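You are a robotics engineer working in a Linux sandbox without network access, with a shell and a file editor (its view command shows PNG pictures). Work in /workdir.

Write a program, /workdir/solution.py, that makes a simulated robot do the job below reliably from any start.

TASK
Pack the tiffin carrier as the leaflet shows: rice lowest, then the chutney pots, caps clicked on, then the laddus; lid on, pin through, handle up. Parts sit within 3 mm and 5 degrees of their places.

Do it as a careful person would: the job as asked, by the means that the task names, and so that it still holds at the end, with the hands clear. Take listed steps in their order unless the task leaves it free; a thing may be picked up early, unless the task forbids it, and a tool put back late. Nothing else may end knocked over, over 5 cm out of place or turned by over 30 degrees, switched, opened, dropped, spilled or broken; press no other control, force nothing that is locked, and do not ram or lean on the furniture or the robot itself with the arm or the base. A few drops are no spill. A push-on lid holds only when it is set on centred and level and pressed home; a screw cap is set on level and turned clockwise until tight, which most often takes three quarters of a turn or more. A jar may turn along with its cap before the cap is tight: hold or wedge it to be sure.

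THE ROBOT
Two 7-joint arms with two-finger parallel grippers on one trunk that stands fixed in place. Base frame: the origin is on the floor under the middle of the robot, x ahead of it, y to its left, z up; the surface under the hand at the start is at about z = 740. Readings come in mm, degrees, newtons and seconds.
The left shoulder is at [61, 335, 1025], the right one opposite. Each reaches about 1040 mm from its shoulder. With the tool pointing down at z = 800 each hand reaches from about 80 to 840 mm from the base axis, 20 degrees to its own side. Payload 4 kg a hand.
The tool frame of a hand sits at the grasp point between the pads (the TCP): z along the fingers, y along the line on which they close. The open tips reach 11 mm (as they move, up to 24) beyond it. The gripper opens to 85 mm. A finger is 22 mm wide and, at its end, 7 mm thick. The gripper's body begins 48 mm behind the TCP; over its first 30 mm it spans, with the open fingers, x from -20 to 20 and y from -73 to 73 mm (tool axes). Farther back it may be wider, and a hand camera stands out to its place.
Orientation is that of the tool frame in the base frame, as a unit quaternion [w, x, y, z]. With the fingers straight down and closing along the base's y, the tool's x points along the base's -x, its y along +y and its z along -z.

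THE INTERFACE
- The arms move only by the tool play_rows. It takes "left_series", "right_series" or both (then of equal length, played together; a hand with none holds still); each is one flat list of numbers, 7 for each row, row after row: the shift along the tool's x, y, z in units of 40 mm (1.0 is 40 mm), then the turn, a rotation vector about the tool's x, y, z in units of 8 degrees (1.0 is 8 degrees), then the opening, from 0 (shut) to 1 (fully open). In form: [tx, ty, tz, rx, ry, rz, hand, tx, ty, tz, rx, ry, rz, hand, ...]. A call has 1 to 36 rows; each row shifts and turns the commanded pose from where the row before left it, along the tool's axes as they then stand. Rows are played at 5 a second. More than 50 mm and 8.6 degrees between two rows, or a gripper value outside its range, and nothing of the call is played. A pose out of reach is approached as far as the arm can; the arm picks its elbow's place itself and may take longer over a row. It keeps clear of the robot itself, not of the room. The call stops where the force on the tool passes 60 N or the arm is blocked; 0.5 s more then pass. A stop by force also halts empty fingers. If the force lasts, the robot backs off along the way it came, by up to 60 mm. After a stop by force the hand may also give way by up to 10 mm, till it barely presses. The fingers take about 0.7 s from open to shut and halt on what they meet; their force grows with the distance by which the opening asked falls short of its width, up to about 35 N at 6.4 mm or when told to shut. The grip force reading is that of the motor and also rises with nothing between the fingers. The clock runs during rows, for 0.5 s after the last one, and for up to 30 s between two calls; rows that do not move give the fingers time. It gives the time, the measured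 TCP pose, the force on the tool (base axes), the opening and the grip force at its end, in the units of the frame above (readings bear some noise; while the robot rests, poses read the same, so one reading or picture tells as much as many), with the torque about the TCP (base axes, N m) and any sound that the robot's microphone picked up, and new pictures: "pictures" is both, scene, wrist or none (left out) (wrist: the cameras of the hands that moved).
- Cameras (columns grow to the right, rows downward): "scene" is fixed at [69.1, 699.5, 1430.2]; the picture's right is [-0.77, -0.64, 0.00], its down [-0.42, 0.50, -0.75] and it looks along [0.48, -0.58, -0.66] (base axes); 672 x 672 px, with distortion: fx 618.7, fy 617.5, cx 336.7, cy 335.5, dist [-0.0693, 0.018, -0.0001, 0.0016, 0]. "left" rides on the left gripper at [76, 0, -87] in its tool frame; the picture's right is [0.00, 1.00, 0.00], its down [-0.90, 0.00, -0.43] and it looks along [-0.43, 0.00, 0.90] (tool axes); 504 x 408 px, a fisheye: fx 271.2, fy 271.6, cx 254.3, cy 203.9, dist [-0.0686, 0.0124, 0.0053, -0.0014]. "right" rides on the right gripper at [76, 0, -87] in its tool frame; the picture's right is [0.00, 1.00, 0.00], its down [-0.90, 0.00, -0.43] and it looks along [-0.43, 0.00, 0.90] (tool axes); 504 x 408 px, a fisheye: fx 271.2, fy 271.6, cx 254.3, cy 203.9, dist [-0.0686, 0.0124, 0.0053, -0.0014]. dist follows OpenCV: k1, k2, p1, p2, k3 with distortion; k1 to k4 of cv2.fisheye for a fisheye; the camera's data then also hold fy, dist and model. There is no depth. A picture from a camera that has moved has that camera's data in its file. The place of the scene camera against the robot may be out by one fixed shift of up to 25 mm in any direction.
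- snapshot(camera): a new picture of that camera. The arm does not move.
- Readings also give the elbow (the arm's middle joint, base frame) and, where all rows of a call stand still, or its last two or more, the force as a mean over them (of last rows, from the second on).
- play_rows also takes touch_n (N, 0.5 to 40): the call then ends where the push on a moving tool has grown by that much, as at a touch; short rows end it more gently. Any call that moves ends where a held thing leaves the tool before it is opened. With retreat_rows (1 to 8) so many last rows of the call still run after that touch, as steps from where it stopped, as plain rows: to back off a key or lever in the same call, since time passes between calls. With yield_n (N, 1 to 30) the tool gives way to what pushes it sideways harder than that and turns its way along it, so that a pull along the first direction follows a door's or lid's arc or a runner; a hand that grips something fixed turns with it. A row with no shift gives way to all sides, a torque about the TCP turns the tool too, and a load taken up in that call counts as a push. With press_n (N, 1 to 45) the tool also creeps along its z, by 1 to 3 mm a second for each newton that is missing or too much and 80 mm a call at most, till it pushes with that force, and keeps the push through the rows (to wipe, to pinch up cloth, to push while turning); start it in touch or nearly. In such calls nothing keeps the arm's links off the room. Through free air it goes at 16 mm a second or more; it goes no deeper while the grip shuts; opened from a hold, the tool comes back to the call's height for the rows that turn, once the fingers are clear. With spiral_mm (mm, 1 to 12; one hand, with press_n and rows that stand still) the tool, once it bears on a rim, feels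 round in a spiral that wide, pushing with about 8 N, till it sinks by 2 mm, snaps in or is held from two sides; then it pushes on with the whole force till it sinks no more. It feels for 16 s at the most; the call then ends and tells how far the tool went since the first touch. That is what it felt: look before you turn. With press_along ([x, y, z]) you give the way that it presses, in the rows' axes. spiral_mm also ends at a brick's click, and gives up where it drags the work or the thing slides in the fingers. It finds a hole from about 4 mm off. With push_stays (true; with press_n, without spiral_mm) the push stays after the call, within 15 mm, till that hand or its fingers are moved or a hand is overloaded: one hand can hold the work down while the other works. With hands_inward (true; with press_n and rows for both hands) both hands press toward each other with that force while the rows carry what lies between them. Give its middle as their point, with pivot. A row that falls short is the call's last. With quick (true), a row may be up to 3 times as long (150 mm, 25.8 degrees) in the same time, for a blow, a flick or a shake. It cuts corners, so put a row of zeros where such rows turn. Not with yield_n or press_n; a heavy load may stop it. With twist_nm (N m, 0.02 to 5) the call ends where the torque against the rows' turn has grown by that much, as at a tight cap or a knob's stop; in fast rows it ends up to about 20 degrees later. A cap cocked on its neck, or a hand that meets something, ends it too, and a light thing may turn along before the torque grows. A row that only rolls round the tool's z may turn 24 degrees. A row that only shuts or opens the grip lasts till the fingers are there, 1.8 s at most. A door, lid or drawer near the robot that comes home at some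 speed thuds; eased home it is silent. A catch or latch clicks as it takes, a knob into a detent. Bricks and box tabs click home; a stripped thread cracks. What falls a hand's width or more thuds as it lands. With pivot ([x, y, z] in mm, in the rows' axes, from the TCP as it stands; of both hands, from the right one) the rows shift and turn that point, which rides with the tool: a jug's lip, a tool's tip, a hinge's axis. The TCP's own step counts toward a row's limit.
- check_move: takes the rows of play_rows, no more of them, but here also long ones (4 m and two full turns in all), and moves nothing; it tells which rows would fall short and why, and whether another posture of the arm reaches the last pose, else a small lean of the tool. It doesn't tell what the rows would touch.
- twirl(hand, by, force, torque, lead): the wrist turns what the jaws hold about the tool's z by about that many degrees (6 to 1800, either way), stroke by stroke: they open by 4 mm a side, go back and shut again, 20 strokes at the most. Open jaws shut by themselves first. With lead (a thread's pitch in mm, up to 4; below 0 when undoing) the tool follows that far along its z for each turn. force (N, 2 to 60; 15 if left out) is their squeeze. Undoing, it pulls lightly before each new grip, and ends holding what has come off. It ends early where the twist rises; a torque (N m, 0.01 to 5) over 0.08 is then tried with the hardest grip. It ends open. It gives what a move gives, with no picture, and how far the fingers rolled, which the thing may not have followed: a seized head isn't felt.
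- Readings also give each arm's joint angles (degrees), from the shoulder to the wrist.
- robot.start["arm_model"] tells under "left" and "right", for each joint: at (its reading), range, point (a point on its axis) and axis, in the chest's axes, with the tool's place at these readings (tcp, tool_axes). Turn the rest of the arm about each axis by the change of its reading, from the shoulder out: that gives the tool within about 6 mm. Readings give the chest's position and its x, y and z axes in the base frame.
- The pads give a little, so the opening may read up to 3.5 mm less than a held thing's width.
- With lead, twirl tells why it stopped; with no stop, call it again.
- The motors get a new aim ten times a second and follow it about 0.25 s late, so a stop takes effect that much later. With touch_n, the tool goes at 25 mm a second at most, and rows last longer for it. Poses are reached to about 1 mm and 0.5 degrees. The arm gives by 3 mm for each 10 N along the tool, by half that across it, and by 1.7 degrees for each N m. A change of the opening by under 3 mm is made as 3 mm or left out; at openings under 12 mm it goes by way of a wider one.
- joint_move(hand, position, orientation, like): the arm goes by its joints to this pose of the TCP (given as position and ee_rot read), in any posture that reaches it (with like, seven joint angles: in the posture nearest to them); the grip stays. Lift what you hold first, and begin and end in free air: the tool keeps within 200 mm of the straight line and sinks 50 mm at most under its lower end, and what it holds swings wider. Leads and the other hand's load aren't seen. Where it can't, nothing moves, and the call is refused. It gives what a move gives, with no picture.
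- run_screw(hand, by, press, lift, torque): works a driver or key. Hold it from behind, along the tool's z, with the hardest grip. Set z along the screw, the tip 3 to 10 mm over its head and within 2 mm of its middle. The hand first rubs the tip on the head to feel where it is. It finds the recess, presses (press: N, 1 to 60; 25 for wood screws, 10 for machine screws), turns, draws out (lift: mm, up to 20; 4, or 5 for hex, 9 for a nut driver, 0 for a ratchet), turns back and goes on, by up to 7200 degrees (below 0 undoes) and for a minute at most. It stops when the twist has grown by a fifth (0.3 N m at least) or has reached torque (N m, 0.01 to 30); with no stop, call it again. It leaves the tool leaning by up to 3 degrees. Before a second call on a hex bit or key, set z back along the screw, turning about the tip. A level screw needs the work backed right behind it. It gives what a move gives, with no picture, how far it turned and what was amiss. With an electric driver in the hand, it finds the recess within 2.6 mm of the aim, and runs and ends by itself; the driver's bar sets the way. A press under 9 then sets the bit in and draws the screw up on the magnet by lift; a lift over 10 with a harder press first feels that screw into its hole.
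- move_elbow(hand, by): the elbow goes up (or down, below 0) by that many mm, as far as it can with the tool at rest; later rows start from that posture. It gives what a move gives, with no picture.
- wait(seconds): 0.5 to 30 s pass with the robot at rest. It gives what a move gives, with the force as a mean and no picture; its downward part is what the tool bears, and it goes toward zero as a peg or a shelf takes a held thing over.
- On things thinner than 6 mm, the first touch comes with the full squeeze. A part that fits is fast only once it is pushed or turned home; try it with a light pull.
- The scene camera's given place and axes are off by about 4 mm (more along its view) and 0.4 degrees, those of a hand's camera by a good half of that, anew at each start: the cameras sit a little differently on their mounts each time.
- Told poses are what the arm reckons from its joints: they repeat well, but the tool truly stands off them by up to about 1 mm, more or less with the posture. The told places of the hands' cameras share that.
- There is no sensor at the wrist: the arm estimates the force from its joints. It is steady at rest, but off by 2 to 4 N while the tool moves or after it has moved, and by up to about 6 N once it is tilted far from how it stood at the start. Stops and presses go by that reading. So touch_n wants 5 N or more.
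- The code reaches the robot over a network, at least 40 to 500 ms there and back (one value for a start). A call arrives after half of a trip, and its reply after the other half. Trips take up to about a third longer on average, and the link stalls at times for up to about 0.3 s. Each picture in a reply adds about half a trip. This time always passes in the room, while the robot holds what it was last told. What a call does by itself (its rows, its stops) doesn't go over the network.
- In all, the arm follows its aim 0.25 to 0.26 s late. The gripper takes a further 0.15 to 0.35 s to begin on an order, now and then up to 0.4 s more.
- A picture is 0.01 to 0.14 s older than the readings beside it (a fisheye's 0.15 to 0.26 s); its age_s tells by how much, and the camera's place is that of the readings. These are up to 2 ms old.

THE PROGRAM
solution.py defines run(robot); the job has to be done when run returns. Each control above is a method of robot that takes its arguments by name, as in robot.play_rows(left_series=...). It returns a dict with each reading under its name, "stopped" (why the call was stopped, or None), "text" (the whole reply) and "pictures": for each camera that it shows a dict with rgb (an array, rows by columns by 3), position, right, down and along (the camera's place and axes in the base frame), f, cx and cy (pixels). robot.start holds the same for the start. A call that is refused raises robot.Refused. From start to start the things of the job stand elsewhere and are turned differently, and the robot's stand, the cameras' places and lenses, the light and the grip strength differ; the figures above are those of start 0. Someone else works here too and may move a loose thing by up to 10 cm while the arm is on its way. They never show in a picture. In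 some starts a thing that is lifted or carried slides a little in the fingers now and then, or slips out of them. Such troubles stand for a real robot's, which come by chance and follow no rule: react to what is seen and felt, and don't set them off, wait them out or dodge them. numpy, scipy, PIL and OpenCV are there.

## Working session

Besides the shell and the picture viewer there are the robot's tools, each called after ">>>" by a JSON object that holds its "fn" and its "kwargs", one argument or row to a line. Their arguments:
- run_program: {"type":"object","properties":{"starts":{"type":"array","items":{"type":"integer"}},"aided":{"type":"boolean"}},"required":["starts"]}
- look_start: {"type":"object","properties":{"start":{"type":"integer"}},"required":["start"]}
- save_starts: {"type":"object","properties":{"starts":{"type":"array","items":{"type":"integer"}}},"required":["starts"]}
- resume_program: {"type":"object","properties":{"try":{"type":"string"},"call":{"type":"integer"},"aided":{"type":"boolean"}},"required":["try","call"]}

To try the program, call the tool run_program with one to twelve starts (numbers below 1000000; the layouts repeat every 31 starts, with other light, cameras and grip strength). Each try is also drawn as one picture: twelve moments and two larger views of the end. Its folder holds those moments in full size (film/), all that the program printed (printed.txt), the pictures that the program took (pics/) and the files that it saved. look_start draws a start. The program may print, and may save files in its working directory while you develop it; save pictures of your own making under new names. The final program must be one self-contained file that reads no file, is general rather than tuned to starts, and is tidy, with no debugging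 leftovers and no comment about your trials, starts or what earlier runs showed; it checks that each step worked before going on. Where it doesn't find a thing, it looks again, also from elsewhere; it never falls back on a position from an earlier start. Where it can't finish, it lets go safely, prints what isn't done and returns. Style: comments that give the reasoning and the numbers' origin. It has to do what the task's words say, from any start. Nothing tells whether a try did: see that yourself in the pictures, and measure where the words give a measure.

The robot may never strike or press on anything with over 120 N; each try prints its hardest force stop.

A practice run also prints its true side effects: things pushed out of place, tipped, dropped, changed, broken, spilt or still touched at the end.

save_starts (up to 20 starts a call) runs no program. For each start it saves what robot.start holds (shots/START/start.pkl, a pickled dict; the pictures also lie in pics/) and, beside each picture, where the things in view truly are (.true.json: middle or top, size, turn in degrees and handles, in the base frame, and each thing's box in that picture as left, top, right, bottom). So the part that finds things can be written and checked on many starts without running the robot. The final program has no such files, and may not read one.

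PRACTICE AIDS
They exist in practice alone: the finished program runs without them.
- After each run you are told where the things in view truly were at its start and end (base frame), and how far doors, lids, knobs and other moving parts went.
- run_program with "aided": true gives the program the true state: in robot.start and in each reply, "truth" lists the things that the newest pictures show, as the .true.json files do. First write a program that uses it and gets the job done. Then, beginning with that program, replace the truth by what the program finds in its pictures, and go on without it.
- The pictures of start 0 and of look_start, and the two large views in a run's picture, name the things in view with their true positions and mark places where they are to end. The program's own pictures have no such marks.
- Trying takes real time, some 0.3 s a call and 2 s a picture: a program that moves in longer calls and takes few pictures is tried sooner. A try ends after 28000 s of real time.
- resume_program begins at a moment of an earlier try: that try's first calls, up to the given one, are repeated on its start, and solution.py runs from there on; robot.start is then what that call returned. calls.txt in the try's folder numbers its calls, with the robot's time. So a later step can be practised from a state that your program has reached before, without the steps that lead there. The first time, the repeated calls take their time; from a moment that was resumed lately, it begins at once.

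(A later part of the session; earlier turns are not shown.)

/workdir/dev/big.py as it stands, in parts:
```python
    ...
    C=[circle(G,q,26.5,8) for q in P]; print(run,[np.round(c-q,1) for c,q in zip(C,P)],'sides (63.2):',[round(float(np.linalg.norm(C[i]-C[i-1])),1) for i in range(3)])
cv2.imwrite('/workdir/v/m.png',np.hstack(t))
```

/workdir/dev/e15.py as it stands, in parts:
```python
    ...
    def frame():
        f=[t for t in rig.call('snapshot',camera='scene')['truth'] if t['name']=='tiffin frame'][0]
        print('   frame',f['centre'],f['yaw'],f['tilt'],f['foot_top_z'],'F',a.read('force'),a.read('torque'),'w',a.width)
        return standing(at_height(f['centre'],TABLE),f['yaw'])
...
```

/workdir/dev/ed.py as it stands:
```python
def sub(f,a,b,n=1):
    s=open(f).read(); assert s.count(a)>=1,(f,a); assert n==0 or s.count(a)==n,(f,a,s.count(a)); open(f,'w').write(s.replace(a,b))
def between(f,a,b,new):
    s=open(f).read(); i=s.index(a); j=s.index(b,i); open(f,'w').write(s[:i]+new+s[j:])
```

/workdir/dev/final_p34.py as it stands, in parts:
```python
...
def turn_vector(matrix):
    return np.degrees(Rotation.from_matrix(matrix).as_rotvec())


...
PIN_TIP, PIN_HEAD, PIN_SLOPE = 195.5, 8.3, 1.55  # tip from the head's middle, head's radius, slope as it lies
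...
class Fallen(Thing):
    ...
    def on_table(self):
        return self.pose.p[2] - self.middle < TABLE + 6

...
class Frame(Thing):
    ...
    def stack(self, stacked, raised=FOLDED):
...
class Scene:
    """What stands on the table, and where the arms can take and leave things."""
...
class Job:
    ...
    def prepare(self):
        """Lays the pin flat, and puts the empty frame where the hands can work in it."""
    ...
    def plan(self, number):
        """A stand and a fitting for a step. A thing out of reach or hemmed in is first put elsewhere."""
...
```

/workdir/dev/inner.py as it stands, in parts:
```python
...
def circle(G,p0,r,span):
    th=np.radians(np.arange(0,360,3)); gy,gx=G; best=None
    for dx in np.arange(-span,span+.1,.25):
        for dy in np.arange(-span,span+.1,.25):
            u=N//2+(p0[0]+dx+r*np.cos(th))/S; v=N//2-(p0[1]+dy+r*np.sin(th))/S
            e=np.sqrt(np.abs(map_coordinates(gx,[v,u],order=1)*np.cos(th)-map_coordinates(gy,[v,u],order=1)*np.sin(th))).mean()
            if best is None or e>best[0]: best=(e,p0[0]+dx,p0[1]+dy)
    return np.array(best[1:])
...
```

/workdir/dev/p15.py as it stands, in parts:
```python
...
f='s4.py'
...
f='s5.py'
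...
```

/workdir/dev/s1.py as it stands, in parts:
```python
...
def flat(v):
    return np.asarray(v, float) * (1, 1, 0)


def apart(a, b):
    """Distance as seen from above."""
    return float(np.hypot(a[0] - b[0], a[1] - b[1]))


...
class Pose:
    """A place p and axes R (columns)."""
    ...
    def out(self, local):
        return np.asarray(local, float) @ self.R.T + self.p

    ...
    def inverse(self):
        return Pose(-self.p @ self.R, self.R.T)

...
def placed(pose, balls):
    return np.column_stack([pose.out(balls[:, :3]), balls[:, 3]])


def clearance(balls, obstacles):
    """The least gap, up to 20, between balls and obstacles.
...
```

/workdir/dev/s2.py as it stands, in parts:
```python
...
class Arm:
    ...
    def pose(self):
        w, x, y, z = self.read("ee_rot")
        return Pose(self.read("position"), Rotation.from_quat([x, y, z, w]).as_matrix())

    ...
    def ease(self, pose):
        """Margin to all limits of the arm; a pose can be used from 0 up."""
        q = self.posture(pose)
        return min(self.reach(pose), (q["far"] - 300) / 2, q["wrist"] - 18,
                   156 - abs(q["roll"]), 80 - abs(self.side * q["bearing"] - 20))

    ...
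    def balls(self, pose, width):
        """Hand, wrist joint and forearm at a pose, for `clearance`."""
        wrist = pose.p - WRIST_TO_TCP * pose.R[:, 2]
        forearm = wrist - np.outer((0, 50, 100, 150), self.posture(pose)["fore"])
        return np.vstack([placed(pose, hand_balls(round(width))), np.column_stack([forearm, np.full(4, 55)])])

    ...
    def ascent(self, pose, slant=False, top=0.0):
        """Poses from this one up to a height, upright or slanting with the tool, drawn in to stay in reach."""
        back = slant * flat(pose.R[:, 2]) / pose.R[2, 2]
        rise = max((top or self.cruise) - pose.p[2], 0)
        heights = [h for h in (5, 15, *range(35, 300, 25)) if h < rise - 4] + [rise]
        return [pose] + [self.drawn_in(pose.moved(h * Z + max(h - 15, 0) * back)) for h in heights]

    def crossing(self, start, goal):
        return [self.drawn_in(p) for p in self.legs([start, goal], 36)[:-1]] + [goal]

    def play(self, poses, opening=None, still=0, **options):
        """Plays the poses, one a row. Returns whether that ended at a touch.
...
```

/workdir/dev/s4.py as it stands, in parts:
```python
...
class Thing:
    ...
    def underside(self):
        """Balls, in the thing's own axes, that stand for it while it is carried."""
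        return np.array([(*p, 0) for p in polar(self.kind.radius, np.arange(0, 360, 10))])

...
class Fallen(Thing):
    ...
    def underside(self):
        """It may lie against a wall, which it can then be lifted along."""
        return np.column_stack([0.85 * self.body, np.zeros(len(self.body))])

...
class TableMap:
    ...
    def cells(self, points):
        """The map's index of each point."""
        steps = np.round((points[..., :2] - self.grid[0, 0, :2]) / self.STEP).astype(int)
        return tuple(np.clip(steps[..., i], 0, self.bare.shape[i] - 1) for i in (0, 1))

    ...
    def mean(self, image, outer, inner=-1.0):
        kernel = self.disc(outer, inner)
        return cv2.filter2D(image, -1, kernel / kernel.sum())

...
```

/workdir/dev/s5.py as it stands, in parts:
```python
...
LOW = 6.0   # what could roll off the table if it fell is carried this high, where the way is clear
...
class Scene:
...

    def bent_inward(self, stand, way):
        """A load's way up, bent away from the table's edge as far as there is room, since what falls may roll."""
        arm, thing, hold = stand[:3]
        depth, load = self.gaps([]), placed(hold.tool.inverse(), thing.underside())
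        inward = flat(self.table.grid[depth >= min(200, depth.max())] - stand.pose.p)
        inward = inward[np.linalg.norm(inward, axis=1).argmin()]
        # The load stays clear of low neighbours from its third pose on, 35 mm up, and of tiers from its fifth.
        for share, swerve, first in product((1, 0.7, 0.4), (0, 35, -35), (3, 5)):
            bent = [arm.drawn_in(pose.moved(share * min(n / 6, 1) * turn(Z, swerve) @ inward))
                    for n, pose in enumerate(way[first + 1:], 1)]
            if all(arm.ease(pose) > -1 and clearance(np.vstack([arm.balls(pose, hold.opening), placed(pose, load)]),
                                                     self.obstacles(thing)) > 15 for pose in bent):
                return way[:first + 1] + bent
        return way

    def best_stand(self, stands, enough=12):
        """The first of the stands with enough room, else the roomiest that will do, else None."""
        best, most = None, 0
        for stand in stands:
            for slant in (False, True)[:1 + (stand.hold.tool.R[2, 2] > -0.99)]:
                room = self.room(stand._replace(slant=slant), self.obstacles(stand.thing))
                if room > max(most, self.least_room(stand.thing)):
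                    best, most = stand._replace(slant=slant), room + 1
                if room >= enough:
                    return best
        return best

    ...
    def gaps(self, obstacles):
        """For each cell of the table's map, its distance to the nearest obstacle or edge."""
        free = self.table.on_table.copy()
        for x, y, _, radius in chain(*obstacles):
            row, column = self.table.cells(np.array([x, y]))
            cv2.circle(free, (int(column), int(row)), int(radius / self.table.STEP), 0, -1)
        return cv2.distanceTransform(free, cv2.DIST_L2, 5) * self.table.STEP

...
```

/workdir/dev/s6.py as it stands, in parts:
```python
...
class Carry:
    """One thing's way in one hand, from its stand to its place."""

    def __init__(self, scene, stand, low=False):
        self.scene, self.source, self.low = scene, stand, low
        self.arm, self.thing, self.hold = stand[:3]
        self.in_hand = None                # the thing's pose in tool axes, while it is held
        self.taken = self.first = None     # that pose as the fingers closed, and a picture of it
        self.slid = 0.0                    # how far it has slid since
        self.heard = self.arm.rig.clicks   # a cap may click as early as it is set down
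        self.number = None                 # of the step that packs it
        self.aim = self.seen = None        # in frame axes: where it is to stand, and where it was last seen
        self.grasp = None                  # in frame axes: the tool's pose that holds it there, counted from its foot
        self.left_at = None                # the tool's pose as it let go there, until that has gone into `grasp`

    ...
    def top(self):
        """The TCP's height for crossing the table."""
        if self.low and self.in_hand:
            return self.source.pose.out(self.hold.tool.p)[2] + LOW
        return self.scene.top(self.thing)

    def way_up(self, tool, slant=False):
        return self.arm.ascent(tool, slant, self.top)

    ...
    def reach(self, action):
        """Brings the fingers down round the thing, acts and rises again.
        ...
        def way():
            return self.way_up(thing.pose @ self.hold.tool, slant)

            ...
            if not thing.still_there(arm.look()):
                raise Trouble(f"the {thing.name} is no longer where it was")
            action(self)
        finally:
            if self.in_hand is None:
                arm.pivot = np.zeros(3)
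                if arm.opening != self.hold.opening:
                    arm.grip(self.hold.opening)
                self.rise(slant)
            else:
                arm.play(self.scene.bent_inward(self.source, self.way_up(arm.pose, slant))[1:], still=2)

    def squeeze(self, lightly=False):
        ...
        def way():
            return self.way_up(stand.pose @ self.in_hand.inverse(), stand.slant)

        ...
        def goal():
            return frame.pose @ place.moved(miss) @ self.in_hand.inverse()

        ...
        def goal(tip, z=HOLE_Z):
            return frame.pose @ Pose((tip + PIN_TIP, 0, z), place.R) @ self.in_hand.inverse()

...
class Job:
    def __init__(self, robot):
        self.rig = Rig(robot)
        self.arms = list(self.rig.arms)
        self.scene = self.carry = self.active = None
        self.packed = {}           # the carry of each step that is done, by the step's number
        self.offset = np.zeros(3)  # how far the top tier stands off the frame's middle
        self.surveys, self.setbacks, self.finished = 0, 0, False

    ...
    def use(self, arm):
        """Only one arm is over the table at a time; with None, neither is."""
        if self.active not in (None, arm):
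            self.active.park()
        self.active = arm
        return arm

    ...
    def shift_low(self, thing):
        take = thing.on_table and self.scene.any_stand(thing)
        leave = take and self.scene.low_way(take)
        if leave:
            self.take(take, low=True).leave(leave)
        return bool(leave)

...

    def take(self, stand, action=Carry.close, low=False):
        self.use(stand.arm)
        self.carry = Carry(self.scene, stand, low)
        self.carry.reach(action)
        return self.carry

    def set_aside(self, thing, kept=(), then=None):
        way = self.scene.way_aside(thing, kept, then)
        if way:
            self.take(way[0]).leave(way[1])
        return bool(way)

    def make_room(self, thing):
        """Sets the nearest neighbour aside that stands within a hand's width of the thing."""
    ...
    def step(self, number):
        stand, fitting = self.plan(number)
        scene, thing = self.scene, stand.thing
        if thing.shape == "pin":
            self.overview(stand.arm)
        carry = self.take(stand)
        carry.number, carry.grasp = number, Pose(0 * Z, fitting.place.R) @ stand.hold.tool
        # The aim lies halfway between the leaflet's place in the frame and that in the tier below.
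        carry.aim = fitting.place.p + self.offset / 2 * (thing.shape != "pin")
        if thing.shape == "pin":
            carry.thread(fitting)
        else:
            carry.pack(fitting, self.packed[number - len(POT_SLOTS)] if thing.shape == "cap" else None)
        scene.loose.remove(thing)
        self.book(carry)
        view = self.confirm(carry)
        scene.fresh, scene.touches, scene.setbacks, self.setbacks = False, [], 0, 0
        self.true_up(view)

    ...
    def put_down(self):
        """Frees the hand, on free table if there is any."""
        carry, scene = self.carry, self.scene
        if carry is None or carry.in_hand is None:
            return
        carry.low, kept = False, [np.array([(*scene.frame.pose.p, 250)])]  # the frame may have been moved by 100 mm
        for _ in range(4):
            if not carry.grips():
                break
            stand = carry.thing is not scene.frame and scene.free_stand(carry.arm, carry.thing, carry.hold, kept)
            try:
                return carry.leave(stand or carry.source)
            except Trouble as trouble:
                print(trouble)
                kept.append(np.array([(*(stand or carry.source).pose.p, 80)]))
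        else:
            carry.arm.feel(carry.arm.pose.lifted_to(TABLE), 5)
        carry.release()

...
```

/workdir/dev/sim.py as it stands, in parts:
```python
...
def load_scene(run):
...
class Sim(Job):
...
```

```bash
cd /workdir/dev; sed -n 1,125p s4.py; grep -n "class \|def " s4.py | sed -n 14,80p; cat sim.py
```

```text
# ------------------------------------------------------------------ things
# All sizes were measured on the things, in pictures and by the fingers' opening.

FLOOR, PITCH = 2.6, 50.0   # the lowest tier's foot stands this high, each next one by PITCH higher
TIER_FLOOR = 6.4           # a tier's floor over its foot
CAP_SEAT = 22.0            # a clicked cap's foot over its pot's
FRAME_TOP, HOLE_Z, HINGE_Z, UPRIGHT_X = 207.0, 188.5, 200.5, 73.0
HANDLE_REACH, FOLDED, RAISED = 99.7, -10.0, 90.0
PIN_TIP, PIN_HEAD, PIN_SLOPE = 195.5, 8.3, 1.55  # tip from the head's middle, head's radius, slope as it lies


def handle_line(degrees, raised):
    """Points of the handle's arch in frame axes, the handle raised from level by an angle."""
    x, y, _ = polar(1, np.asarray(degrees, float)).T
    return np.outer(79 * x, X) + np.outer(HANDLE_REACH * y ** 0.71, turn(X, raised) @ Y) + HINGE_Z * Z


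def handle_outline(raised):
    wire = np.concatenate([np.arange(1, 10, 1.5), np.arange(11, 68, 3)])
    return np.vstack([rod(handle_line(wire, raised), 1.9), rod(handle_line(180 - wire, raised), 1.9),
                      rod(handle_line(np.arange(74, 107, 4), raised), 5.5)])


def hoop(radius, x, count, **shape):
    """A ring about the x axis."""
    return ring(radius, x, count, **shape)[:, (2, 0, 1, 5, 3, 4, 6, 7)]


def pin_outline():
    """The pin's origin is the middle of its head, its x towards the tip."""
    return np.vstack([rod(np.outer(np.linspace(-10, 10, 10), X), PIN_HEAD),
                      rod(np.outer(np.linspace(18, PIN_TIP - 4, 36), X), 2.4),
                      *(hoop(PIN_HEAD - 0.5, x, 24) for x in (-12.5, 12.5))])


# `colour` fills the outline; `border` is the colour whose border the outline follows (None: any edge).
Kind = namedtuple("Kind", "count radius height outline colour border")
KINDS = {
    "frame": Kind(1, 71, 8, ring(71.7, 7.5, 96), None, None),
    "rice tier": Kind(1, 69, 55, ring(69.5, 54, 96), "rice", None),
    "lid": Kind(1, 69, 30, ring(69.6, 6.5, 96), None, None),
    "tier": Kind(2, 69, 55, ring(69.5, 54, 96), None, None),
    "laddu": Kind(4, 20.5, 40, ring(0, 22.3, 48, rounding=19.3), "orange", "orange"),
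    "cap": Kind(3, 26.5, 11, ring(27, 11, 48, wall=10), "blue", "blue"),
    "red pot": Kind(1, 23, 30, ring(22.5, 29, 48), "red", "red"),
    "green pot": Kind(1, 23, 30, ring(22.5, 29, 48), "green", "green"),
    "white pot": Kind(1, 23, 30, ring(22.5, 29, 48), "grey", None),
    "pin": Kind(1, PIN_HEAD, PIN_HEAD, pin_outline(), "red", None),
}
GLOBE = np.vstack([polar(np.sqrt(1 - z * z), range(0, 360, 10), z) for z in np.arange(-0.95, 1, 0.1)])  # even in area
SURE = 0.25  # mean edge strength: a true outline has 0.4 to 0.65, a chance one under 0.2


class Thing:
    """A loose thing; its pose is that of the middle of its foot."""

    sure, is_round = SURE, True

    def __init__(self, name, pose):
        self.name, self.kind, self.pose = name, KINDS[name], pose
        self.shape = name.split()[-1]
        self.outline, self.strength = self.kind.outline, 0.0

    @property
    def is_big(self):
        return self.kind.radius > 50

    def at(self, p, yaw):
        """Its pose as it rests at a place on the table."""
        return standing(p, yaw)

    def fit(self, views, freedoms):
        """Moves the thing to where the views show it. Returns whether they do."""
        pose, self.strength = fit_outline(self.outline, self.kind.border, self.pose, views, freedoms)
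        if self.strength > self.sure:
            self.pose = pose
        return self.strength > self.sure

    def refit(self, views, by):
        return self.fit(views, shifts(by, X, Y))

    def stays(self, views):
        """Whether the views show it within 3 mm of where it was."""
        p = self.pose.p
        return self.refit(views, 4) and apart(p, self.pose.p) < 3

    def still_there(self, view):
        """Whether a poor view, as one in the hand's shade, shows the thing where it is thought to be."""
        strength = fit_outline(self.outline, self.kind.border, self.pose, [view], shifts(3, X, Y))[1]
        return strength > 0.6 * self.sure or not self.in_view(view)

    def recheck(self, view):
        """Finds the thing where it has been put. Pots and laddus that are further off have to be packed anew."""
        return self.refit([view], 7) or self.shape not in ("pot", "laddu") and self.refit([view], 22)

    def in_view(self, view, share=0.3):
        return view.sample(view.shown, contour(self.outline, self.pose, view.camera.p)[0]).mean() > share

    def locate(self, views):
        """Finds the whole pose from a rough place."""
        return self.refit(views, 8)

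    def posts(self):
        steps = {"laddu": ((27, 20.5), (35, 16), (40, 9)), "lid": ((13, 69), (30, 14))}
        return placed(self.pose, np.array([(0, 0, *step) for step in
                                           steps.get(self.name, [(self.kind.height, self.kind.radius)])]))

    def underside(self):
        """Balls, in the thing's own axes, that stand for it while it is carried."""
        return np.array([(*p, 0) for p in polar(self.kind.radius, np.arange(0, 360, 10))])

    def hull(self):
        """Points that enclose it."""
        foot = self.underside()[:, :3] * 1.05
        return self.pose.out(np.vstack([foot, foot + self.kind.height * Z]))

    def best_of(self, poses, views):
        self.pose = max(poses, key=lambda pose: evidence(self.outline, None, pose, views, grain=2)[0][0])


class Fallen(Thing):
    """A small thing that is tipped, or that lies in the frame.

98:    def in_view(self, view, share=0.3):
101:    def locate(self, views):
105:    def posts(self):
110:    def underside(self):
114:    def hull(self):
119:    def best_of(self, poses, views):
123:class Fallen(Thing):
133:    def __init__(self, name, p, yaw=0.0, tilt=0.0):
155:    def yaw(self):
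159:    def on_table(self):
162:    def at(self, p, yaw):
165:    def refit(self, views, by):
169:    def in_view(self, view, share=0.3):
172:    def posts(self):
175:    def underside(self):
179:    def hull(self):
182:    def tint(self, views, colour, z):
186:    def credit(self, views):
206:    def settled(self, yaw, tilt):
217:def examine(name, spots, views):
222:    def strengths(thing, *moves, **options):
249:class Frame(Thing):
255:    def __init__(self, name, pose, stacked=0, raised=FOLDED):
259:    def stack(self, stacked, raised=FOLDED):
271:    def is_up(self):
274:    def refit(self, views, by):
277:    def locate(self, views):
282:    def shows_rim(self, view):
286:    def holds(self, thing, place, view):
297:    def spots_inside(self):
303:    def find_handle(self, view):
312:    def tipping(self, view):
320:    def posts(self):
332:class Pin(Thing):
338:    def lying(p, yaw, slope=PIN_SLOPE, z=PIN_HEAD):
341:    def at(self, p, yaw):
345:    def is_flat(self):
348:    def refit(self, views, by):
351:    def recheck(self, view):
359:    def locate(self, views, slopes=(3, -4), z=14):
368:    def locate_aloft(self, views):
375:    def way_out(self, frame):
380:    def posts(self):
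385:    def underside(self):
389:class TableMap:
394:    def __init__(self, views):
404:    def level(self, z):
416:    def forget_pictures(self):
422:    def cells(self, points):
427:    def disc(self, outer, inner=-1.0):
432:    def mean(self, image, outer, inner=-1.0):
436:    def spots(self, kind, z):
445:    def patch(self, image, least_width):
451:    def rest_posts(self, things):
464:    def leaflet_posts(self):
479:def find_things(table, wanted, known, stacked, raised):
from ld3 import *
import sys
def load_scene(run):
    f=f'/workdir/dev/cache/{run}.pkl'
    if not os.path.exists(f):
        if run<'023': vs=[v for v in getviews(globals(),run,False) if v.tool.p[2]>950]
        else: vs=[v for v in (V(run,n) for n in nums(run) if n<48) if v.tool.p[2]>1030 and v.width>80][:16]
        ok=[]
        for h in('left','right'):
            w=[v for v in vs if v.hand==h]
            if w and calibrate(w) is not None: ok+=w
        m=TableMap(ok); th=find_things(m,{k:v.count for k,v in KINDS.items()},[],0,FOLDED); m.rp=m.rest_posts(th); m.lp=m.leaflet_posts(); hands={v.hand for v in ok}; m.views=[]; m.levels={}
        pickle.dump((m,th,hands),open(f,'wb'))
    m,th,hands=pickle.load(open(f,'rb')); m.rest_posts=lambda t:m.rp; m.leaflet_posts=lambda:m.lp
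    return m,th,hands
class FakeCarry:
    def __init__(s,job,st): s.job,s.st=job,st; st.thing.pose=st.pose
    def d(s,st):
        R=(st.pose@st.hold.tool).R
        return f"{st.arm.name[0]}{angle_between(R[:,2],-Z):.0f}{'s' if st.slant else ''}r{s.job.scene.room(st,s.job.scene.obstacles(st.thing)):.0f}"
    def leave(s,to):
        print(f"[{s.st.thing.name} {s.d(s.st)} {s.st.pose.p[:2].round()}>{to.pose.p[:2].round()}"+(f" by {wrap(to.pose.yaw-s.st.pose.yaw):.0f}" if s.st.thing.shape=='frame' else '')+']',end=' '); s.st.thing.pose=to.pose
class Sim(Job):
    def use(s,a): return a
    def take(s,st): return FakeCarry(s,st)
    def overview(s,*a): pass
def simulate(m,th,hands,tag):
    j=Sim(Bot); j.arms=[a for a in j.arms if a.name in hands]; j.scene=sc=Scene(m,th,j.arms,0,[]); t0=time.time()
    for a in j.arms: a.mount=np.array([76,0,-87.]); a.travel=lambda *a,**k:None; a.look=lambda:None
    for t in th:
        if t.shape=='pin': t.locate=lambda v:True
    print(tag,len(th),end=': ')
    try:
        j.prepare(); print(f'{time.time()-t0:.0f}s',end=' ')
        for n in range(15):
            st,f=j.plan(n); r=sc.room(st,sc.obstacles(st.thing))
            if r<6: print(st.thing.name[:3],f'r{r:.0f}',end=' ')
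            sc.loose.remove(st.thing); sc.frame.stack(sc.frame.stacked+(st.thing.kind.radius>50))
        print('H',[a.name[0] for a,R in handle_ways(j.arms,j.scene.frame.pose)][:1],end='')
    except Trouble as e: print('TROUBLE',e,end='')
    print(f' {time.time()-t0:.0f}s',flush=True)
    return j
ALL='022_start0 025_start1 020_start2 025_start3 031_start4 025_start5 025_start6 025_start7 027_start8 031_start9 031_start10 020_start11 031_start13 031_start15 020_start17 031_start18 020_start22 027_start25 027_start26 027_start30'.split()
if __name__=='__main__':
    os.makedirs('/workdir/dev/cache',exist_ok=True)
    for run in (ALL[int(sys.argv[1])::2] if sys.argv[1] in '01' else sys.argv[1:]): simulate(*load_scene(run),run)
```

```bash
cd /workdir/dev; sed -n 123,182p s4.py; sed -n 318,331p s4.py; sed -n 378,426p s4.py; cat ld3.py; cat mc.py; ls cache
```

```text
class Fallen(Thing):
    """A small thing that is tipped, or that lies in the frame.

    Its pose is that of its middle; its top is tilted towards the yaw.
    """

    sure, is_round = 0.2, False  # steel on its side mirrors the table, and gives only 0.25
    # Radius, the middle's height over the foot, and the tilts at which it comes to rest on the table.
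    SHAPES = {"pot": (22.5, 15, (0, 90, 180)), "cap": (26.5, 5.5, (0, 90, 180)), "laddu": (19.3, 22.3, (0, 71, 104, 135))}

    def __init__(self, name, p, yaw=0.0, tilt=0.0):
        super().__init__(name, Pose(p, turn(Z, yaw) @ turn(Y, tilt)))
        self.tilt, (radius, self.half, self.rests) = tilt, self.SHAPES[self.shape]
        cos, sin, _ = polar(1, tilt)
        if self.shape == "laddu":
            self.middle = max(self.half * cos + 12.4 * sin, radius)  # its height, on the cup's foot or on its side
            self.outline = np.vstack([ring(0, 0, 24, rounding=19.8), hoop(0, 0, 24, rounding=19.8)])
            self.body = 1.1 * radius * GLOBE[::3]
        else:
            self.middle, end = self.half * abs(cos) + radius * sin, self.half - 0.5
            rims = np.vstack([ring(radius, end, 48), ring(radius - 0.5, -end, 48)])
            # Of a pot, the arcs on top show best; of a cap, the border of its blue.
            sides = rod(np.outer(np.linspace(-0.8, 0.8, int(0.7 * self.half)) * self.half, Z), radius)
            self.outline = np.vstack([
                rims[rims[:, 2] * cos > end / 2] if abs(cos) > 0.5 else rims[:0],
                ring(radius, end, 48, wall=2 * end) if self.shape == "cap" else rims[rims[:, 0] * sin < -0.4 * radius],
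                sides if sin > 0.5 else sides[:0]])
            self.body = rims[::2, :3]
        self.kind = self.kind._replace(radius=np.linalg.norm(self.body, axis=1).max(),
                                       border="blue" if self.shape == "cap" else None)

    @property
    def yaw(self):
        return heading(self.pose.R[:, 1]) - 90

    @property
    def on_table(self):
        return self.pose.p[2] - self.middle < TABLE + 6

    def at(self, p, yaw):
        return Pose(at_height(p, TABLE + self.middle), turn(Z, yaw) @ turn(Y, self.tilt))

    def refit(self, views, by):
        """It was found from several sides, which one view can't better. In a tier that may not show it at all."""
        return all(self.still_there(view) for view in views)

    def in_view(self, view, share=0.3):
        return self.on_table and super().in_view(view, share)

    def posts(self):
        return np.array([(*self.pose.p + self.middle * Z, self.kind.radius)])

    def underside(self):
        """It may lie against a wall, which it can then be lifted along."""
        return np.column_stack([0.85 * self.body, np.zeros(len(self.body))])

    def hull(self):
        return self.pose.out(1.1 * self.body)

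    def tint(self, views, colour, z):
        return -turn_vector(pose.R @ self.pose.R.T) @ y

    def posts(self):
        """The top tier is an open ring, so the fingers may go into it."""
        arch = handle_line(np.arange(1, 180, 2.5), self.raised)
        thick = np.where(np.abs(arch[:, :1]) < 28, 5.5, 2)
        rows = [np.hstack([arch + thick * Z, thick]),
                [(x * UPRIGHT_X, y, FRAME_TOP, 1.6) for x in (-1, 1) for y in np.linspace(-9.5, 9.5, 7)],
                [(*point, 1.2) for point in polar(68, np.arange(0, 360, 3), self.rim[0, 2] + 1)]]
        if self.stacked == 4:
            rows.append([(0, 0, self.top, 14), (0, 0, self.top - 18, 62)])
        return placed(self.pose, np.vstack(rows))


        return -self.pose.R[:, 0] * max(PIN_TIP + 15 - along, 0) * (np.hypot(*aside) < 10)

    def posts(self):
        line = self.pose.out(np.outer(np.arange(-6, PIN_TIP, 6), X))
        thick = np.where(np.arange(len(line))[:, None] < 3, PIN_HEAD + 1, 3)
        return np.hstack([line + thick * Z, thick])

    def underside(self):
        return np.array([(x, 0, 0, PIN_HEAD if x < 12 else 2.5) for x in np.arange(-6, PIN_TIP, 6)])


class TableMap:
    """The table seen from above, put together from several views."""

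    STEP = 3.0

    def __init__(self, views):
        self.views, self.levels = views, {}
        self.grid = level_grid((0, -1150), (1200, 900), self.STEP, TABLE)
        self.bare = self.level(0)["table"]
        self.on_table = np.zeros(self.bare.shape, np.uint8)
        cells = cv2.findNonZero(cv2.erode(np.uint8(self.bare > 0.5), self.disc(9)))
        if cells is None:
            raise Trouble("the table is not to be seen")
        cv2.fillConvexPoly(self.on_table, cv2.convexHull(cells), 1)

    def level(self, z):
        """For each colour, how surely each spot at a height has it. Slanting views count less."""
        z = 8 * round(z / 8)
        if z not in self.levels:
            points, total, weights = self.grid + z * Z, 0, 1e-3
            for v in self.views:
                pixels = v.project(points)
                weight = values(v.shown, pixels) * np.float32(unit(v.camera.p - points)[..., 2] - 0.45).clip(0)
                total, weights = total + weight * [values(v.shares[c], pixels) for c in COLOURS], weights + weight
            self.levels[z] = dict(zip(COLOURS, total / weights))
        return self.levels[z]

    def forget_pictures(self):
        """Frees some 300 MB once all is found."""
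        for view in self.views:
            view.edge_maps.clear()
        self.views, self.levels = [], {}

    def cells(self, points):
        """The map's index of each point."""
        steps = np.round((points[..., :2] - self.grid[0, 0, :2]) / self.STEP).astype(int)
        return tuple(np.clip(steps[..., i], 0, self.bare.shape[i] - 1) for i in (0, 1))

from ld2 import *
import glob,os
class Bot:
    start={'chest position':[0,0,1024.5],'arm_model':{h:{'point':[[61,335*k,-128],[60,330*k,0]]} for h,k in(('left',1),('right',-1))}}
def nums(run): return sorted(int(os.path.basename(f)[1:-4]) for f in glob.glob(f'/workdir/runs/{run}/v*.pkl'))
def survey_views(run,a,b):
    vs=[V(run,n) for n in nums(run) if a<=n<=b]
    return [v for v in vs if 'sweep' in v.ctx['who']]
def rig():
    r=Rig(Bot)
    for a in r.arms: a.mount=np.array([76,0,-87.])
    return r
from sim import *
import io,contextlib
rng=np.random.default_rng(int(sys.argv[1]))
runs=sorted(os.path.basename(f)[:-4] for f in glob.glob('cache/0*.pkl'))
def shove(sc,t):
    for _ in range(200):
        old=t.pose; p=old.p+polar(rng.uniform(50,100),rng.uniform(0,360))
        t.pose=Pose(p,turn(Z,rng.uniform(-20,20))@old.R)
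        B=placed(t.pose,t.underside()) if t.shape!='frame' else np.array([(*p,80.)])
        ob=sc.fixtures+[o.posts() for o in sc.loose if o is not t]+([np.array([(*sc.frame.pose.p+50*Z,80)])] if t.shape!='frame' else [])
        if clearance(B,ob)>6 and (sc.gaps([])[sc.table.cells(B[:,:3])]-B[:,3]).min()>15: return
        t.pose=old
def trial(run,seed):
    global rng
    rng=np.random.default_rng(seed)
    m,th,hands=load_scene(run)
    j=Sim(Bot); j.arms=[a for a in j.arms if a.name in hands]; j.scene=sc=Scene(m,th,j.arms,0,[])
    if len(th)<16: return 'short'
    for a in j.arms: a.mount=np.array([76,0,-87.]); a.travel=lambda *a,**k:None; a.look=lambda:None
    for t in th:
        if t.shape=='pin': t.locate=lambda v:True
    t=th[rng.integers(len(th))] if rng.random()<0.75 else sc.frame
    early=rng.random()<0.3
    print('mover',t.name,early,end=' ')
    if early and (t.shape!='pin' or t.is_flat): shove(sc,t)
    j.prepare()
    if not early and t is sc.frame: shove(sc,t); j.prepare()
    for n in range(15):
        st,f=j.plan(n)
        if st.thing is t and not early: shove(sc,t); early=True; print('shoved',t.pose.p[:2].round(),end=' '); j.prepare(); st,f=j.plan(n)
        sc.loose.remove(st.thing); j.packed[n]=1; sc.frame.stack(sc.frame.stacked+(st.thing.kind.radius>50))
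    assert any(handle_ways(j.arms,sc.frame.pose))
if __name__=='__main__':
  if len(sys.argv)>2:
    trial(sys.argv[2],int(sys.argv[1])); sys.exit()
  for k in range(1000):
    run=runs[k%len(runs)]; seed=int(sys.argv[1])*1000+k; t0=time.time(); out=io.StringIO()
    try:
        with contextlib.redirect_stdout(out): r=trial(run,seed)
        print('ok',run,seed,r or '',f'{time.time()-t0:.0f}s',flush=True)
    except Exception as e: print('FAIL',run,seed,f'{time.time()-t0:.0f}s',repr(e),out.getvalue()[:200],flush=True)
020_start11.pkl
020_start17.pkl
020_start2.pkl
020_start22.pkl
022_start0.pkl
025_start1.pkl
025_start3.pkl
025_start5.pkl
025_start6.pkl
025_start7.pkl
027_start25.pkl
027_start26.pkl
027_start30.pkl
027_start8.pkl
031_start10.pkl
031_start13.pkl
031_start15.pkl
031_start18.pkl
031_start4.pkl
031_start9.pkl
032_start12.pkl
032_start14.pkl
032_start16.pkl
032_start19.pkl
032_start20.pkl
032_start21.pkl
035_start23.pkl
036_start24.pkl
036_start27.pkl
036_start28.pkl
036_start29.pkl
s21b.pkl
```

```bash
cd /workdir/dev; cat > p35.py <<'E'
from ed import *
between('s5.py','    def bent_inward(self, stand, way):','    def best_stand(self','''    def rising_places(self, obstacles, here, there, radius):
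        """Places to which a load may be carried low on its way from here to there, the best first.

        The way that is left to go on high counts; twice as much the way over other things, and
        what the place lacks of 200 mm from the table's edge or the end of the arms' reach.
        """
        places = np.vstack([there, here, *self.table.grid[::7, ::7]]) * (1, 1, 0) + here[2] * Z
        tracks = self.table.cells(here + np.linspace(0, 1, 30)[:, None, None] * (places - here))
        over = self.gaps([*obstacles, [(*self.frame.pose.p, 130)]])[tracks] < radius + 5
        low, high, *reach = cdist([p[:2] for p in (here, there, *(arm.shoulder for arm in self.arms))], places[:, :2])
        inside = np.minimum(self.gaps([])[tracks][-1], 870 - np.min(reach, 0))
        cost = high + (0.1 + 2 * over.mean(0)) * low + 200 * over[-1] + 2 * np.maximum(200 - inside, 0)
        return places[np.argsort(cost)[:60]]

    def kept_low(self, stand, way, goal):
        """Changes a load's way up so that it first goes towards its goal, as what falls from on high rolls far."""
        arm, thing, hold = stand[:3]
        load, obstacles = placed(hold.tool.inverse(), thing.underside()), self.obstacles(thing)
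        middle = load[:, :3].mean(0)

        def clear(poses):
            return all(arm.ease(pose) > -1 and clearance(np.vstack([arm.balls(pose, hold.opening), placed(pose, load)]),
                                                         obstacles) > 15 for pose in poses)

        # The fifth pose is 60 mm up, above all loose things. The pin, which may droop, goes 50 mm higher.
        first = next((n for n in range(6 if thing.shape == "pin" else 4, len(way)) if clear([way[n]])), len(way) - 1)
        start, there = way[first], goal.out(middle)
        places = self.rising_places(obstacles, start.out(middle), there, cdist([middle], load[:, :3]).max())
        for R, place in product((goal.R, start.R), places):
            end = Pose(place - R @ middle, R)
            rise = arm.ascent(end, top=self.top(thing)) if apart(place, there) > 1 else [end]
            if clear(rise) and clear(arm.crossing(start, end)):
                return way[:first + 1] + arm.crossing(start, end) + rise[1:]
        return way

''')
sub('s6.py','''    def __init__(self, scene, stand, low=False):
        self.scene, self.source, self.low = scene, stand, low
        self.arm, self.thing, self.hold = stand[:3]
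''','''    def __init__(self, scene, stand, goal=None, level=None):
        self.scene, self.source = scene, stand
        self.arm, self.thing, self.hold = stand[:3]
        self.goal = goal                   # the tool's pose at which the thing is to be left
        self.level = level                 # the TCP's height, where the load has a low way there
''')
sub('s6.py','''        if self.low and self.in_hand:
            return self.source.pose.out(self.hold.tool.p)[2] + LOW
        return self.scene.top(self.thing)
''','''        return self.level if self.level and self.in_hand else self.scene.top(self.thing)
''')
sub('s6.py','''                self.rise(slant)
            else:
                arm.play(self.scene.bent_inward(self.source, self.way_up(arm.pose, slant))[1:], still=2)
''','''            up = self.way_up(arm.pose, slant)
            if self.in_hand and self.goal:
                up = self.scene.kept_low(self.source, up, self.goal)
                self.level = up[-1].p[2]
            arm.play(up[1:], still=2)
''')
sub('s6.py','self.take(take, low=True).leave(leave)','self.take(take, level=take.pose.out(take.hold.tool.p)[2] + LOW).leave(leave)')
sub('s6.py','''    def take(self, stand, action=Carry.close, low=False):
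        self.use(stand.arm)
        self.carry = Carry(self.scene, stand, low)
''','''    def take(self, stand, action=Carry.close, goal=None, level=None):
        self.use(stand.arm)
        self.carry = Carry(self.scene, stand, goal, level)
''')
sub('s6.py','''        if way:
            self.take(way[0]).leave(way[1])
        return bool(way)
''','''        if way:
            take, leave = way
            self.take(take, goal=leave.pose @ leave.hold.tool).leave(leave)
        return bool(way)
''')
sub('s6.py','carry = self.take(stand)\n','carry = self.take(stand, goal=scene.frame.pose @ fitting.place @ stand.hold.tool)\n')
sub('s6.py','carry.low, kept = False, [','carry.level, kept = None, [')
E
python3 p35.py && bash mk2.sh s1.py s2.py s3.py s4.py s5.py s6.py && python3 lint.py; cat ld2.py | head -20; grep -n "\.low\b" s?.py dbg.py e2[0-9].py e3*.py
```

```text
undefined set()
unused {'_'}
self attrs set()
lines 2452 long []
from t9 import *
use(globals(),'s2.py','s5.py','s6.py')
def V(run,n):
    f=f'/workdir/runs/{run}/v{n:03d}.pkl'; v=getview(globals(),f); v.ctx=pickle.load(open(f,'rb')).get('ctx'); return v
def tfind(v,name,near):
    return min((t for t in v.truth if t['name']==NAME.get(name,name)),key=lambda t:np.linalg.norm(np.array(t['centre'])-near),default=None)
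def tframe(v,stacked):
    t=tfind(v,'frame',0*Z); return Frame('frame',standing(at_height(t['centre'],TABLE),t['yaw']),stacked)
def load_of(v):
    c=v.ctx; return (Pin if c['thing']=='pin' else Thing)(c['thing'],v.tool@Pose(*c['in_hand']))
def hide(v,th):
    foot=th.underside()[:,:3]*1.05; v.hide(th.pose.out(np.vstack([foot,foot+th.kind.height*Z])))
def show(v,things,s=2,mask=True):
    im=bgr(v,s)
    if mask: im=np.uint8(im*(0.55+0.45*cv2.resize(v.shown,None,fx=s,fy=s))[...,None])
    for th,col in zip(things,((0,0,255),(0,255,255),(255,0,255),(255,255,0))*4): dots(im,v,contour(th.outline,th.pose,v.camera.p)[0],s,col,1 if s>1.4 else 0)
    return im
dbg.py:61:    _w('take'+'LOW'*self.low if action.__name__!='turn_upright' else 'TURN',self.thing.name,getattr(self.thing,'tilt',''),self.arm.name,self.source.pose.p[:2],f"lean{angle_between(R[:,2],-Z):.0f}",'slant'*self.source.slant,f"t={self.arm.rig.reading['clock']:.0f} real={time.time()-_T0:.0f}"); _tk(self,getattr(Carry,'close') if action.__name__=='close' else action)
```

```bash
cd /workdir/dev; sed -i "s/'take'+'LOW'\*self.low/'take'+'LOW'*bool(self.level)/" dbg.py; sed -i 's/def take(s,st): return FakeCarry(s,st)/def take(s,st,**k): return FakeCarry(s,st)/' sim.py
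cat > t53.py <<'E'
from sim import *
import io,contextlib
runs=sorted(os.path.basename(f)[:-4] for f in glob.glob('cache/0*.pkl'))
S=[]; ims=[]
def px(p): return int((700-p[1])*0.4),int((1050-p[0])*0.4)
for run in runs[int(sys.argv[1])::int(sys.argv[2])]:
    m,th,hands=load_scene(run)
    if len(th)<16: continue
    j=Sim(Bot); j.arms=[a for a in j.arms if a.name in hands]; j.scene=sc=Scene(m,th,j.arms,0,[])
    for a in j.arms: a.mount=np.array([76,0,-87.]); a.travel=lambda *a,**k:None; a.look=lambda:None
    for t in th:
        if t.shape=='pin': t.locate=lambda v:True
    with contextlib.redirect_stdout(io.StringIO()): j.prepare()
    im=np.full((320,600,3),255,np.uint8)
    for p in m.grid[::3,::3][m.on_table[::3,::3]>0]: cv2.circle(im,px(p),2,(225,240,225),-1)
    for o in sc.obstacles():
        for x,y,z,r in o: cv2.circle(im,px((x,y)),max(int(r*.4),1),(150,150,150),-1)
    out=run.ljust(12)
    for n in range(15):
        with contextlib.redirect_stdout(io.StringIO()): st,f=j.plan(n)
        st.thing.pose=st.pose; a=st.arm; ih=st.hold.tool.inverse(); a.pivot=ih.out(PIN_TIP/2*X*(st.thing.shape=='pin'))
        way=a.ascent(st.pose@st.hold.tool,st.slant,sc.top(st.thing)); goal=sc.frame.pose@f.place@st.hold.tool
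        t0=time.time(); w=sc.kept_low(st,way,goal); dt=time.time()-t0
        P=np.array([p.out(a.pivot) for p in w]); z=P[:,2]-P[0,2]; lev=[i for i in range(1,len(z)) if abs(z[i]-z[i-1])<1 and z[i]<400]
        g=goal.out(a.pivot); turnleft=np.linalg.norm(turn_vector(w[-1].R.T@goal.R)); ins=sc.gaps([])[m.cells(P[-1])]
        S.append((st.thing.shape,apart(P[0],g),apart(P[-1],g),z[lev[0]] if lev else -1,turnleft,np.linalg.norm(turn_vector(way[-1].R.T@goal.R)),sc.gaps([])[m.cells(P[0])],ins,dt,len(w)))
        col={'pot':(0,0,255),'cap':(255,0,0),'laddu':(0,160,255),'tier':(0,0,0),'lid':(0,150,0),'pin':(200,0,200)}[st.thing.shape]
        cv2.polylines(im,[np.int32([px(p) for p in P])],False,col,1); cv2.circle(im,px(P[-1]),3,col,-1)
        a.pivot=np.zeros(3); sc.loose.remove(st.thing); sc.frame.stack(sc.frame.stacked+st.thing.is_big)
    cv2.putText(im,run,(5,15),0,.5,(0,0,0)); ims.append(im)
for sh in('tier','pot','cap','laddu','lid','pin'):
    A=np.array([s[1:] for s in S if s[0]==sh])
    print(sh.ljust(6),len(A),f"dist {A[:,0].mean():.0f} high {A[:,1].mean():.0f} (max {A[:,1].max():.0f}) level<=65: {((A[:,2]>0)&(A[:,2]<65)).mean():.2f} <=115: {((A[:,2]>0)&(A[:,2]<115)).mean():.2f} none {(A[:,2]<0).mean():.2f} turn left {A[:,3].mean():.0f} of {A[:,4].mean():.0f} depth {A[:,5].mean():.0f}->{A[:,6].mean():.0f} (min {A[:,6].min():.0f}) time {A[:,7].mean():.2f} max {A[:,7].max():.1f} rows {A[:,8].mean():.0f}")
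ims=ims[:9]
while len(ims)%3: ims.append(0*ims[0])
cv2.imwrite('/workdir/v/m.png',np.vstack([np.hstack(ims[i:i+3]) for i in range(0,len(ims),3)]))
E
time python3 t53.py 0 3
```

```text
tier   33 dist 281 high 230 (max 402) level<=65: 0.97 <=115: 1.00 none 0.00 turn left 10 of 83 depth 221->200 (min 78) time 0.09 max 0.6 rows 26
pot    33 dist 275 high 203 (max 371) level<=65: 0.91 <=115: 0.97 none 0.00 turn left 20 of 88 depth 149->198 (min 45) time 0.11 max 1.0 rows 29
cap    33 dist 357 high 204 (max 379) level<=65: 1.00 <=115: 1.00 none 0.00 turn left 7 of 96 depth 163->202 (min 60) time 0.07 max 0.4 rows 33
laddu  44 dist 300 high 185 (max 280) level<=65: 0.91 <=115: 0.93 none 0.00 turn left 6 of 95 depth 199->234 (min 150) time 0.07 max 0.5 rows 29
lid    11 dist 430 high 206 (max 215) level<=65: 1.00 <=115: 1.00 none 0.00 turn left 0 of 20 depth 89->243 (min 213) time 0.04 max 0.1 rows 23
pin    11 dist 331 high 262 (max 380) level<=65: 0.00 <=115: 0.91 none 0.00 turn left 38 of 82 depth 206->208 (min 147) time 0.13 max 0.6 rows 26
real	1m3.836s
user	1m2.111s
sys	0m1.442s
```

View /workdir/v/m.png

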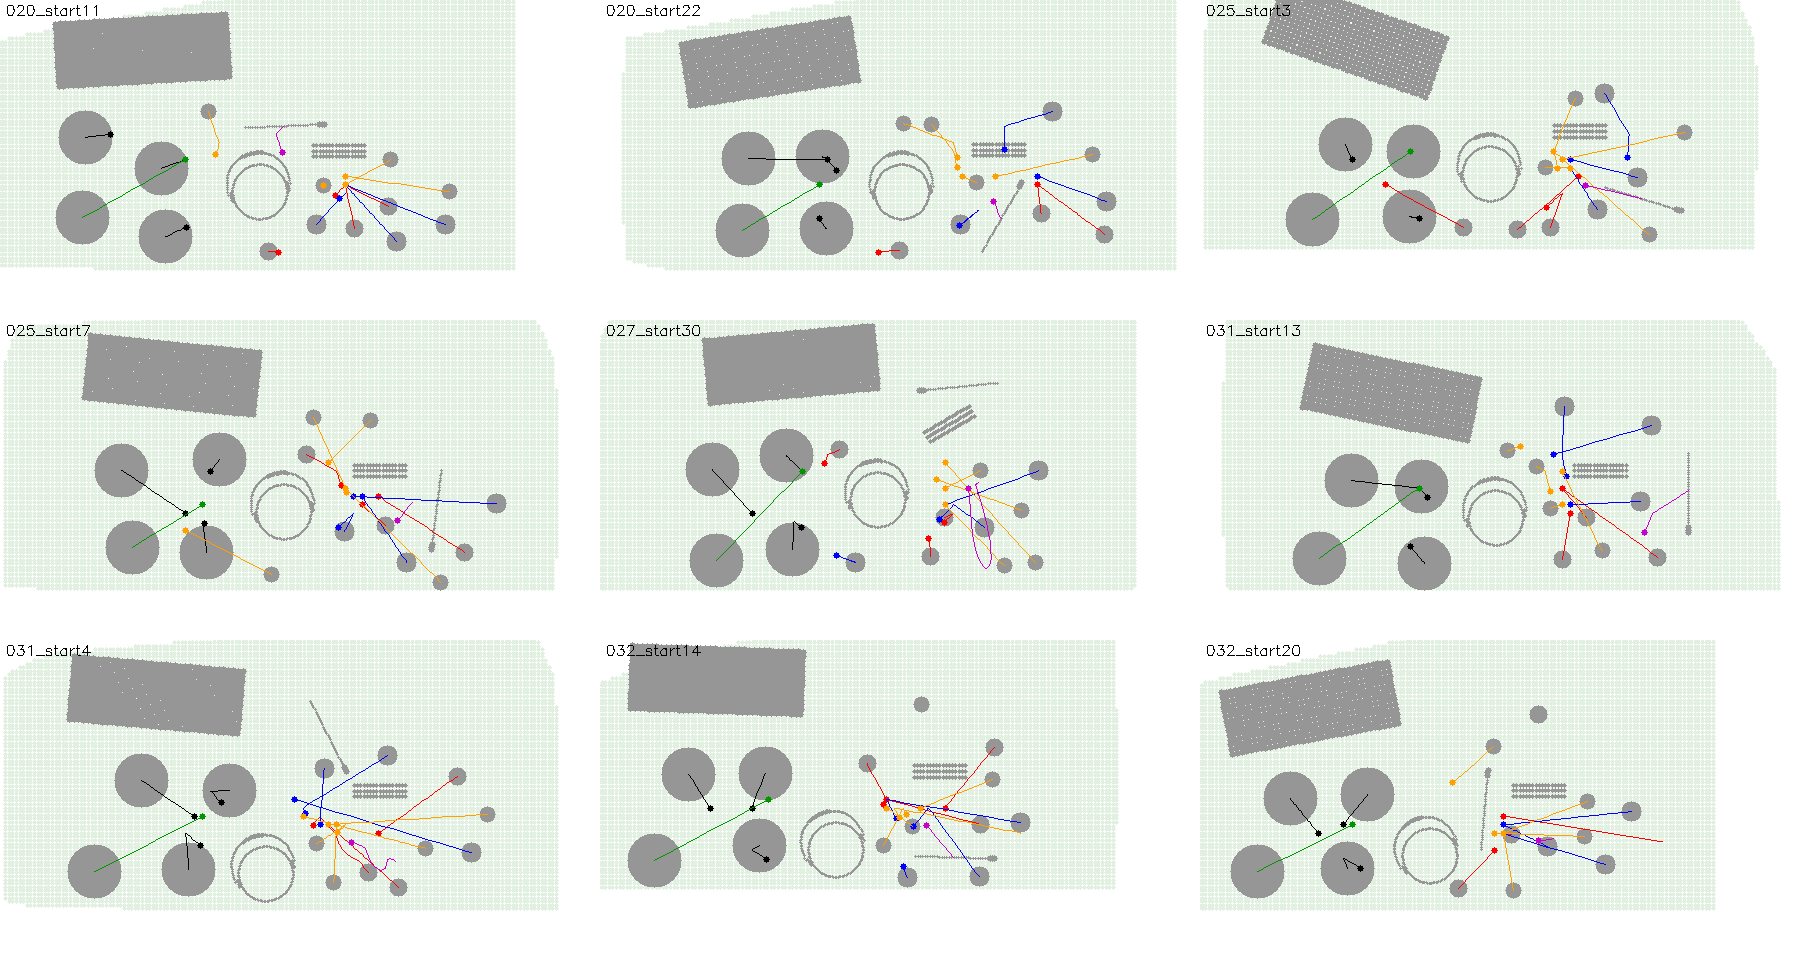

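```bash
cd /workdir/dev; cat > p36.py <<'E'
from ed import *
between('s5.py','    def rising_places(self','    def kept_low(self','''    def rising_places(self, obstacles, here, there, radius):
        """Places to which a load may be carried low on its way from here to there, the best first.

        They are on free table, 130 mm from the frame. The way left to go on high counts, and twice as much the
        way over other things, and what a place lacks of 200 mm from the table's edge or the end of the arms' reach.
        """
        places = flat(np.vstack([there, here, *self.table.grid[::7, ::7]])) + here[2] * Z
        tracks = self.table.cells(here + np.linspace(0, 1, 30)[:, None, None] * (places - here))
        over = self.gaps(obstacles)[tracks] < radius + 5
        marks = [here, there, self.frame.pose.p, *(arm.shoulder for arm in self.arms)]
        low, high, from_frame, *reach = cdist(flat(marks), flat(places))
        inside = np.minimum(self.gaps([])[tracks][-1], 870 - np.min(reach, 0))
        cost = high + (0.1 + 2 * over.mean(0)) * low + 2 * np.maximum(200 - inside, 0)
        return places[np.argsort(cost + 200 * (over[-1] | (from_frame < radius + 130)))[:150]]

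''')
E
python3 p36.py && bash mk2.sh s1.py s2.py s3.py s4.py s5.py s6.py && python3 lint.py; time python3 t53.py 0 3
```

```text
undefined set()
unused {'_'}
self attrs set()
lines 2453 long []
tier   33 dist 281 high 229 (max 402) level<=65: 0.97 <=115: 1.00 none 0.00 turn left 9 of 83 depth 221->196 (min 78) time 0.14 max 1.7 rows 26
pot    33 dist 275 high 199 (max 371) level<=65: 0.91 <=115: 0.97 none 0.00 turn left 20 of 88 depth 149->198 (min 66) time 0.22 max 2.5 rows 29
cap    33 dist 357 high 204 (max 379) level<=65: 1.00 <=115: 1.00 none 0.00 turn left 13 of 96 depth 163->206 (min 60) time 0.11 max 1.0 rows 32
laddu  44 dist 300 high 191 (max 427) level<=65: 0.91 <=115: 0.93 none 0.00 turn left 0 of 95 depth 199->232 (min 159) time 0.15 max 2.4 rows 29
lid    11 dist 430 high 203 (max 210) level<=65: 1.00 <=115: 1.00 none 0.00 turn left 0 of 20 depth 89->239 (min 213) time 0.04 max 0.1 rows 23
pin    11 dist 331 high 284 (max 526) level<=65: 0.00 <=115: 0.91 none 0.00 turn left 21 of 82 depth 206->195 (min 54) time 0.25 max 1.1 rows 28
real	1m20.491s
user	1m15.385s
sys	0m2.485s
```

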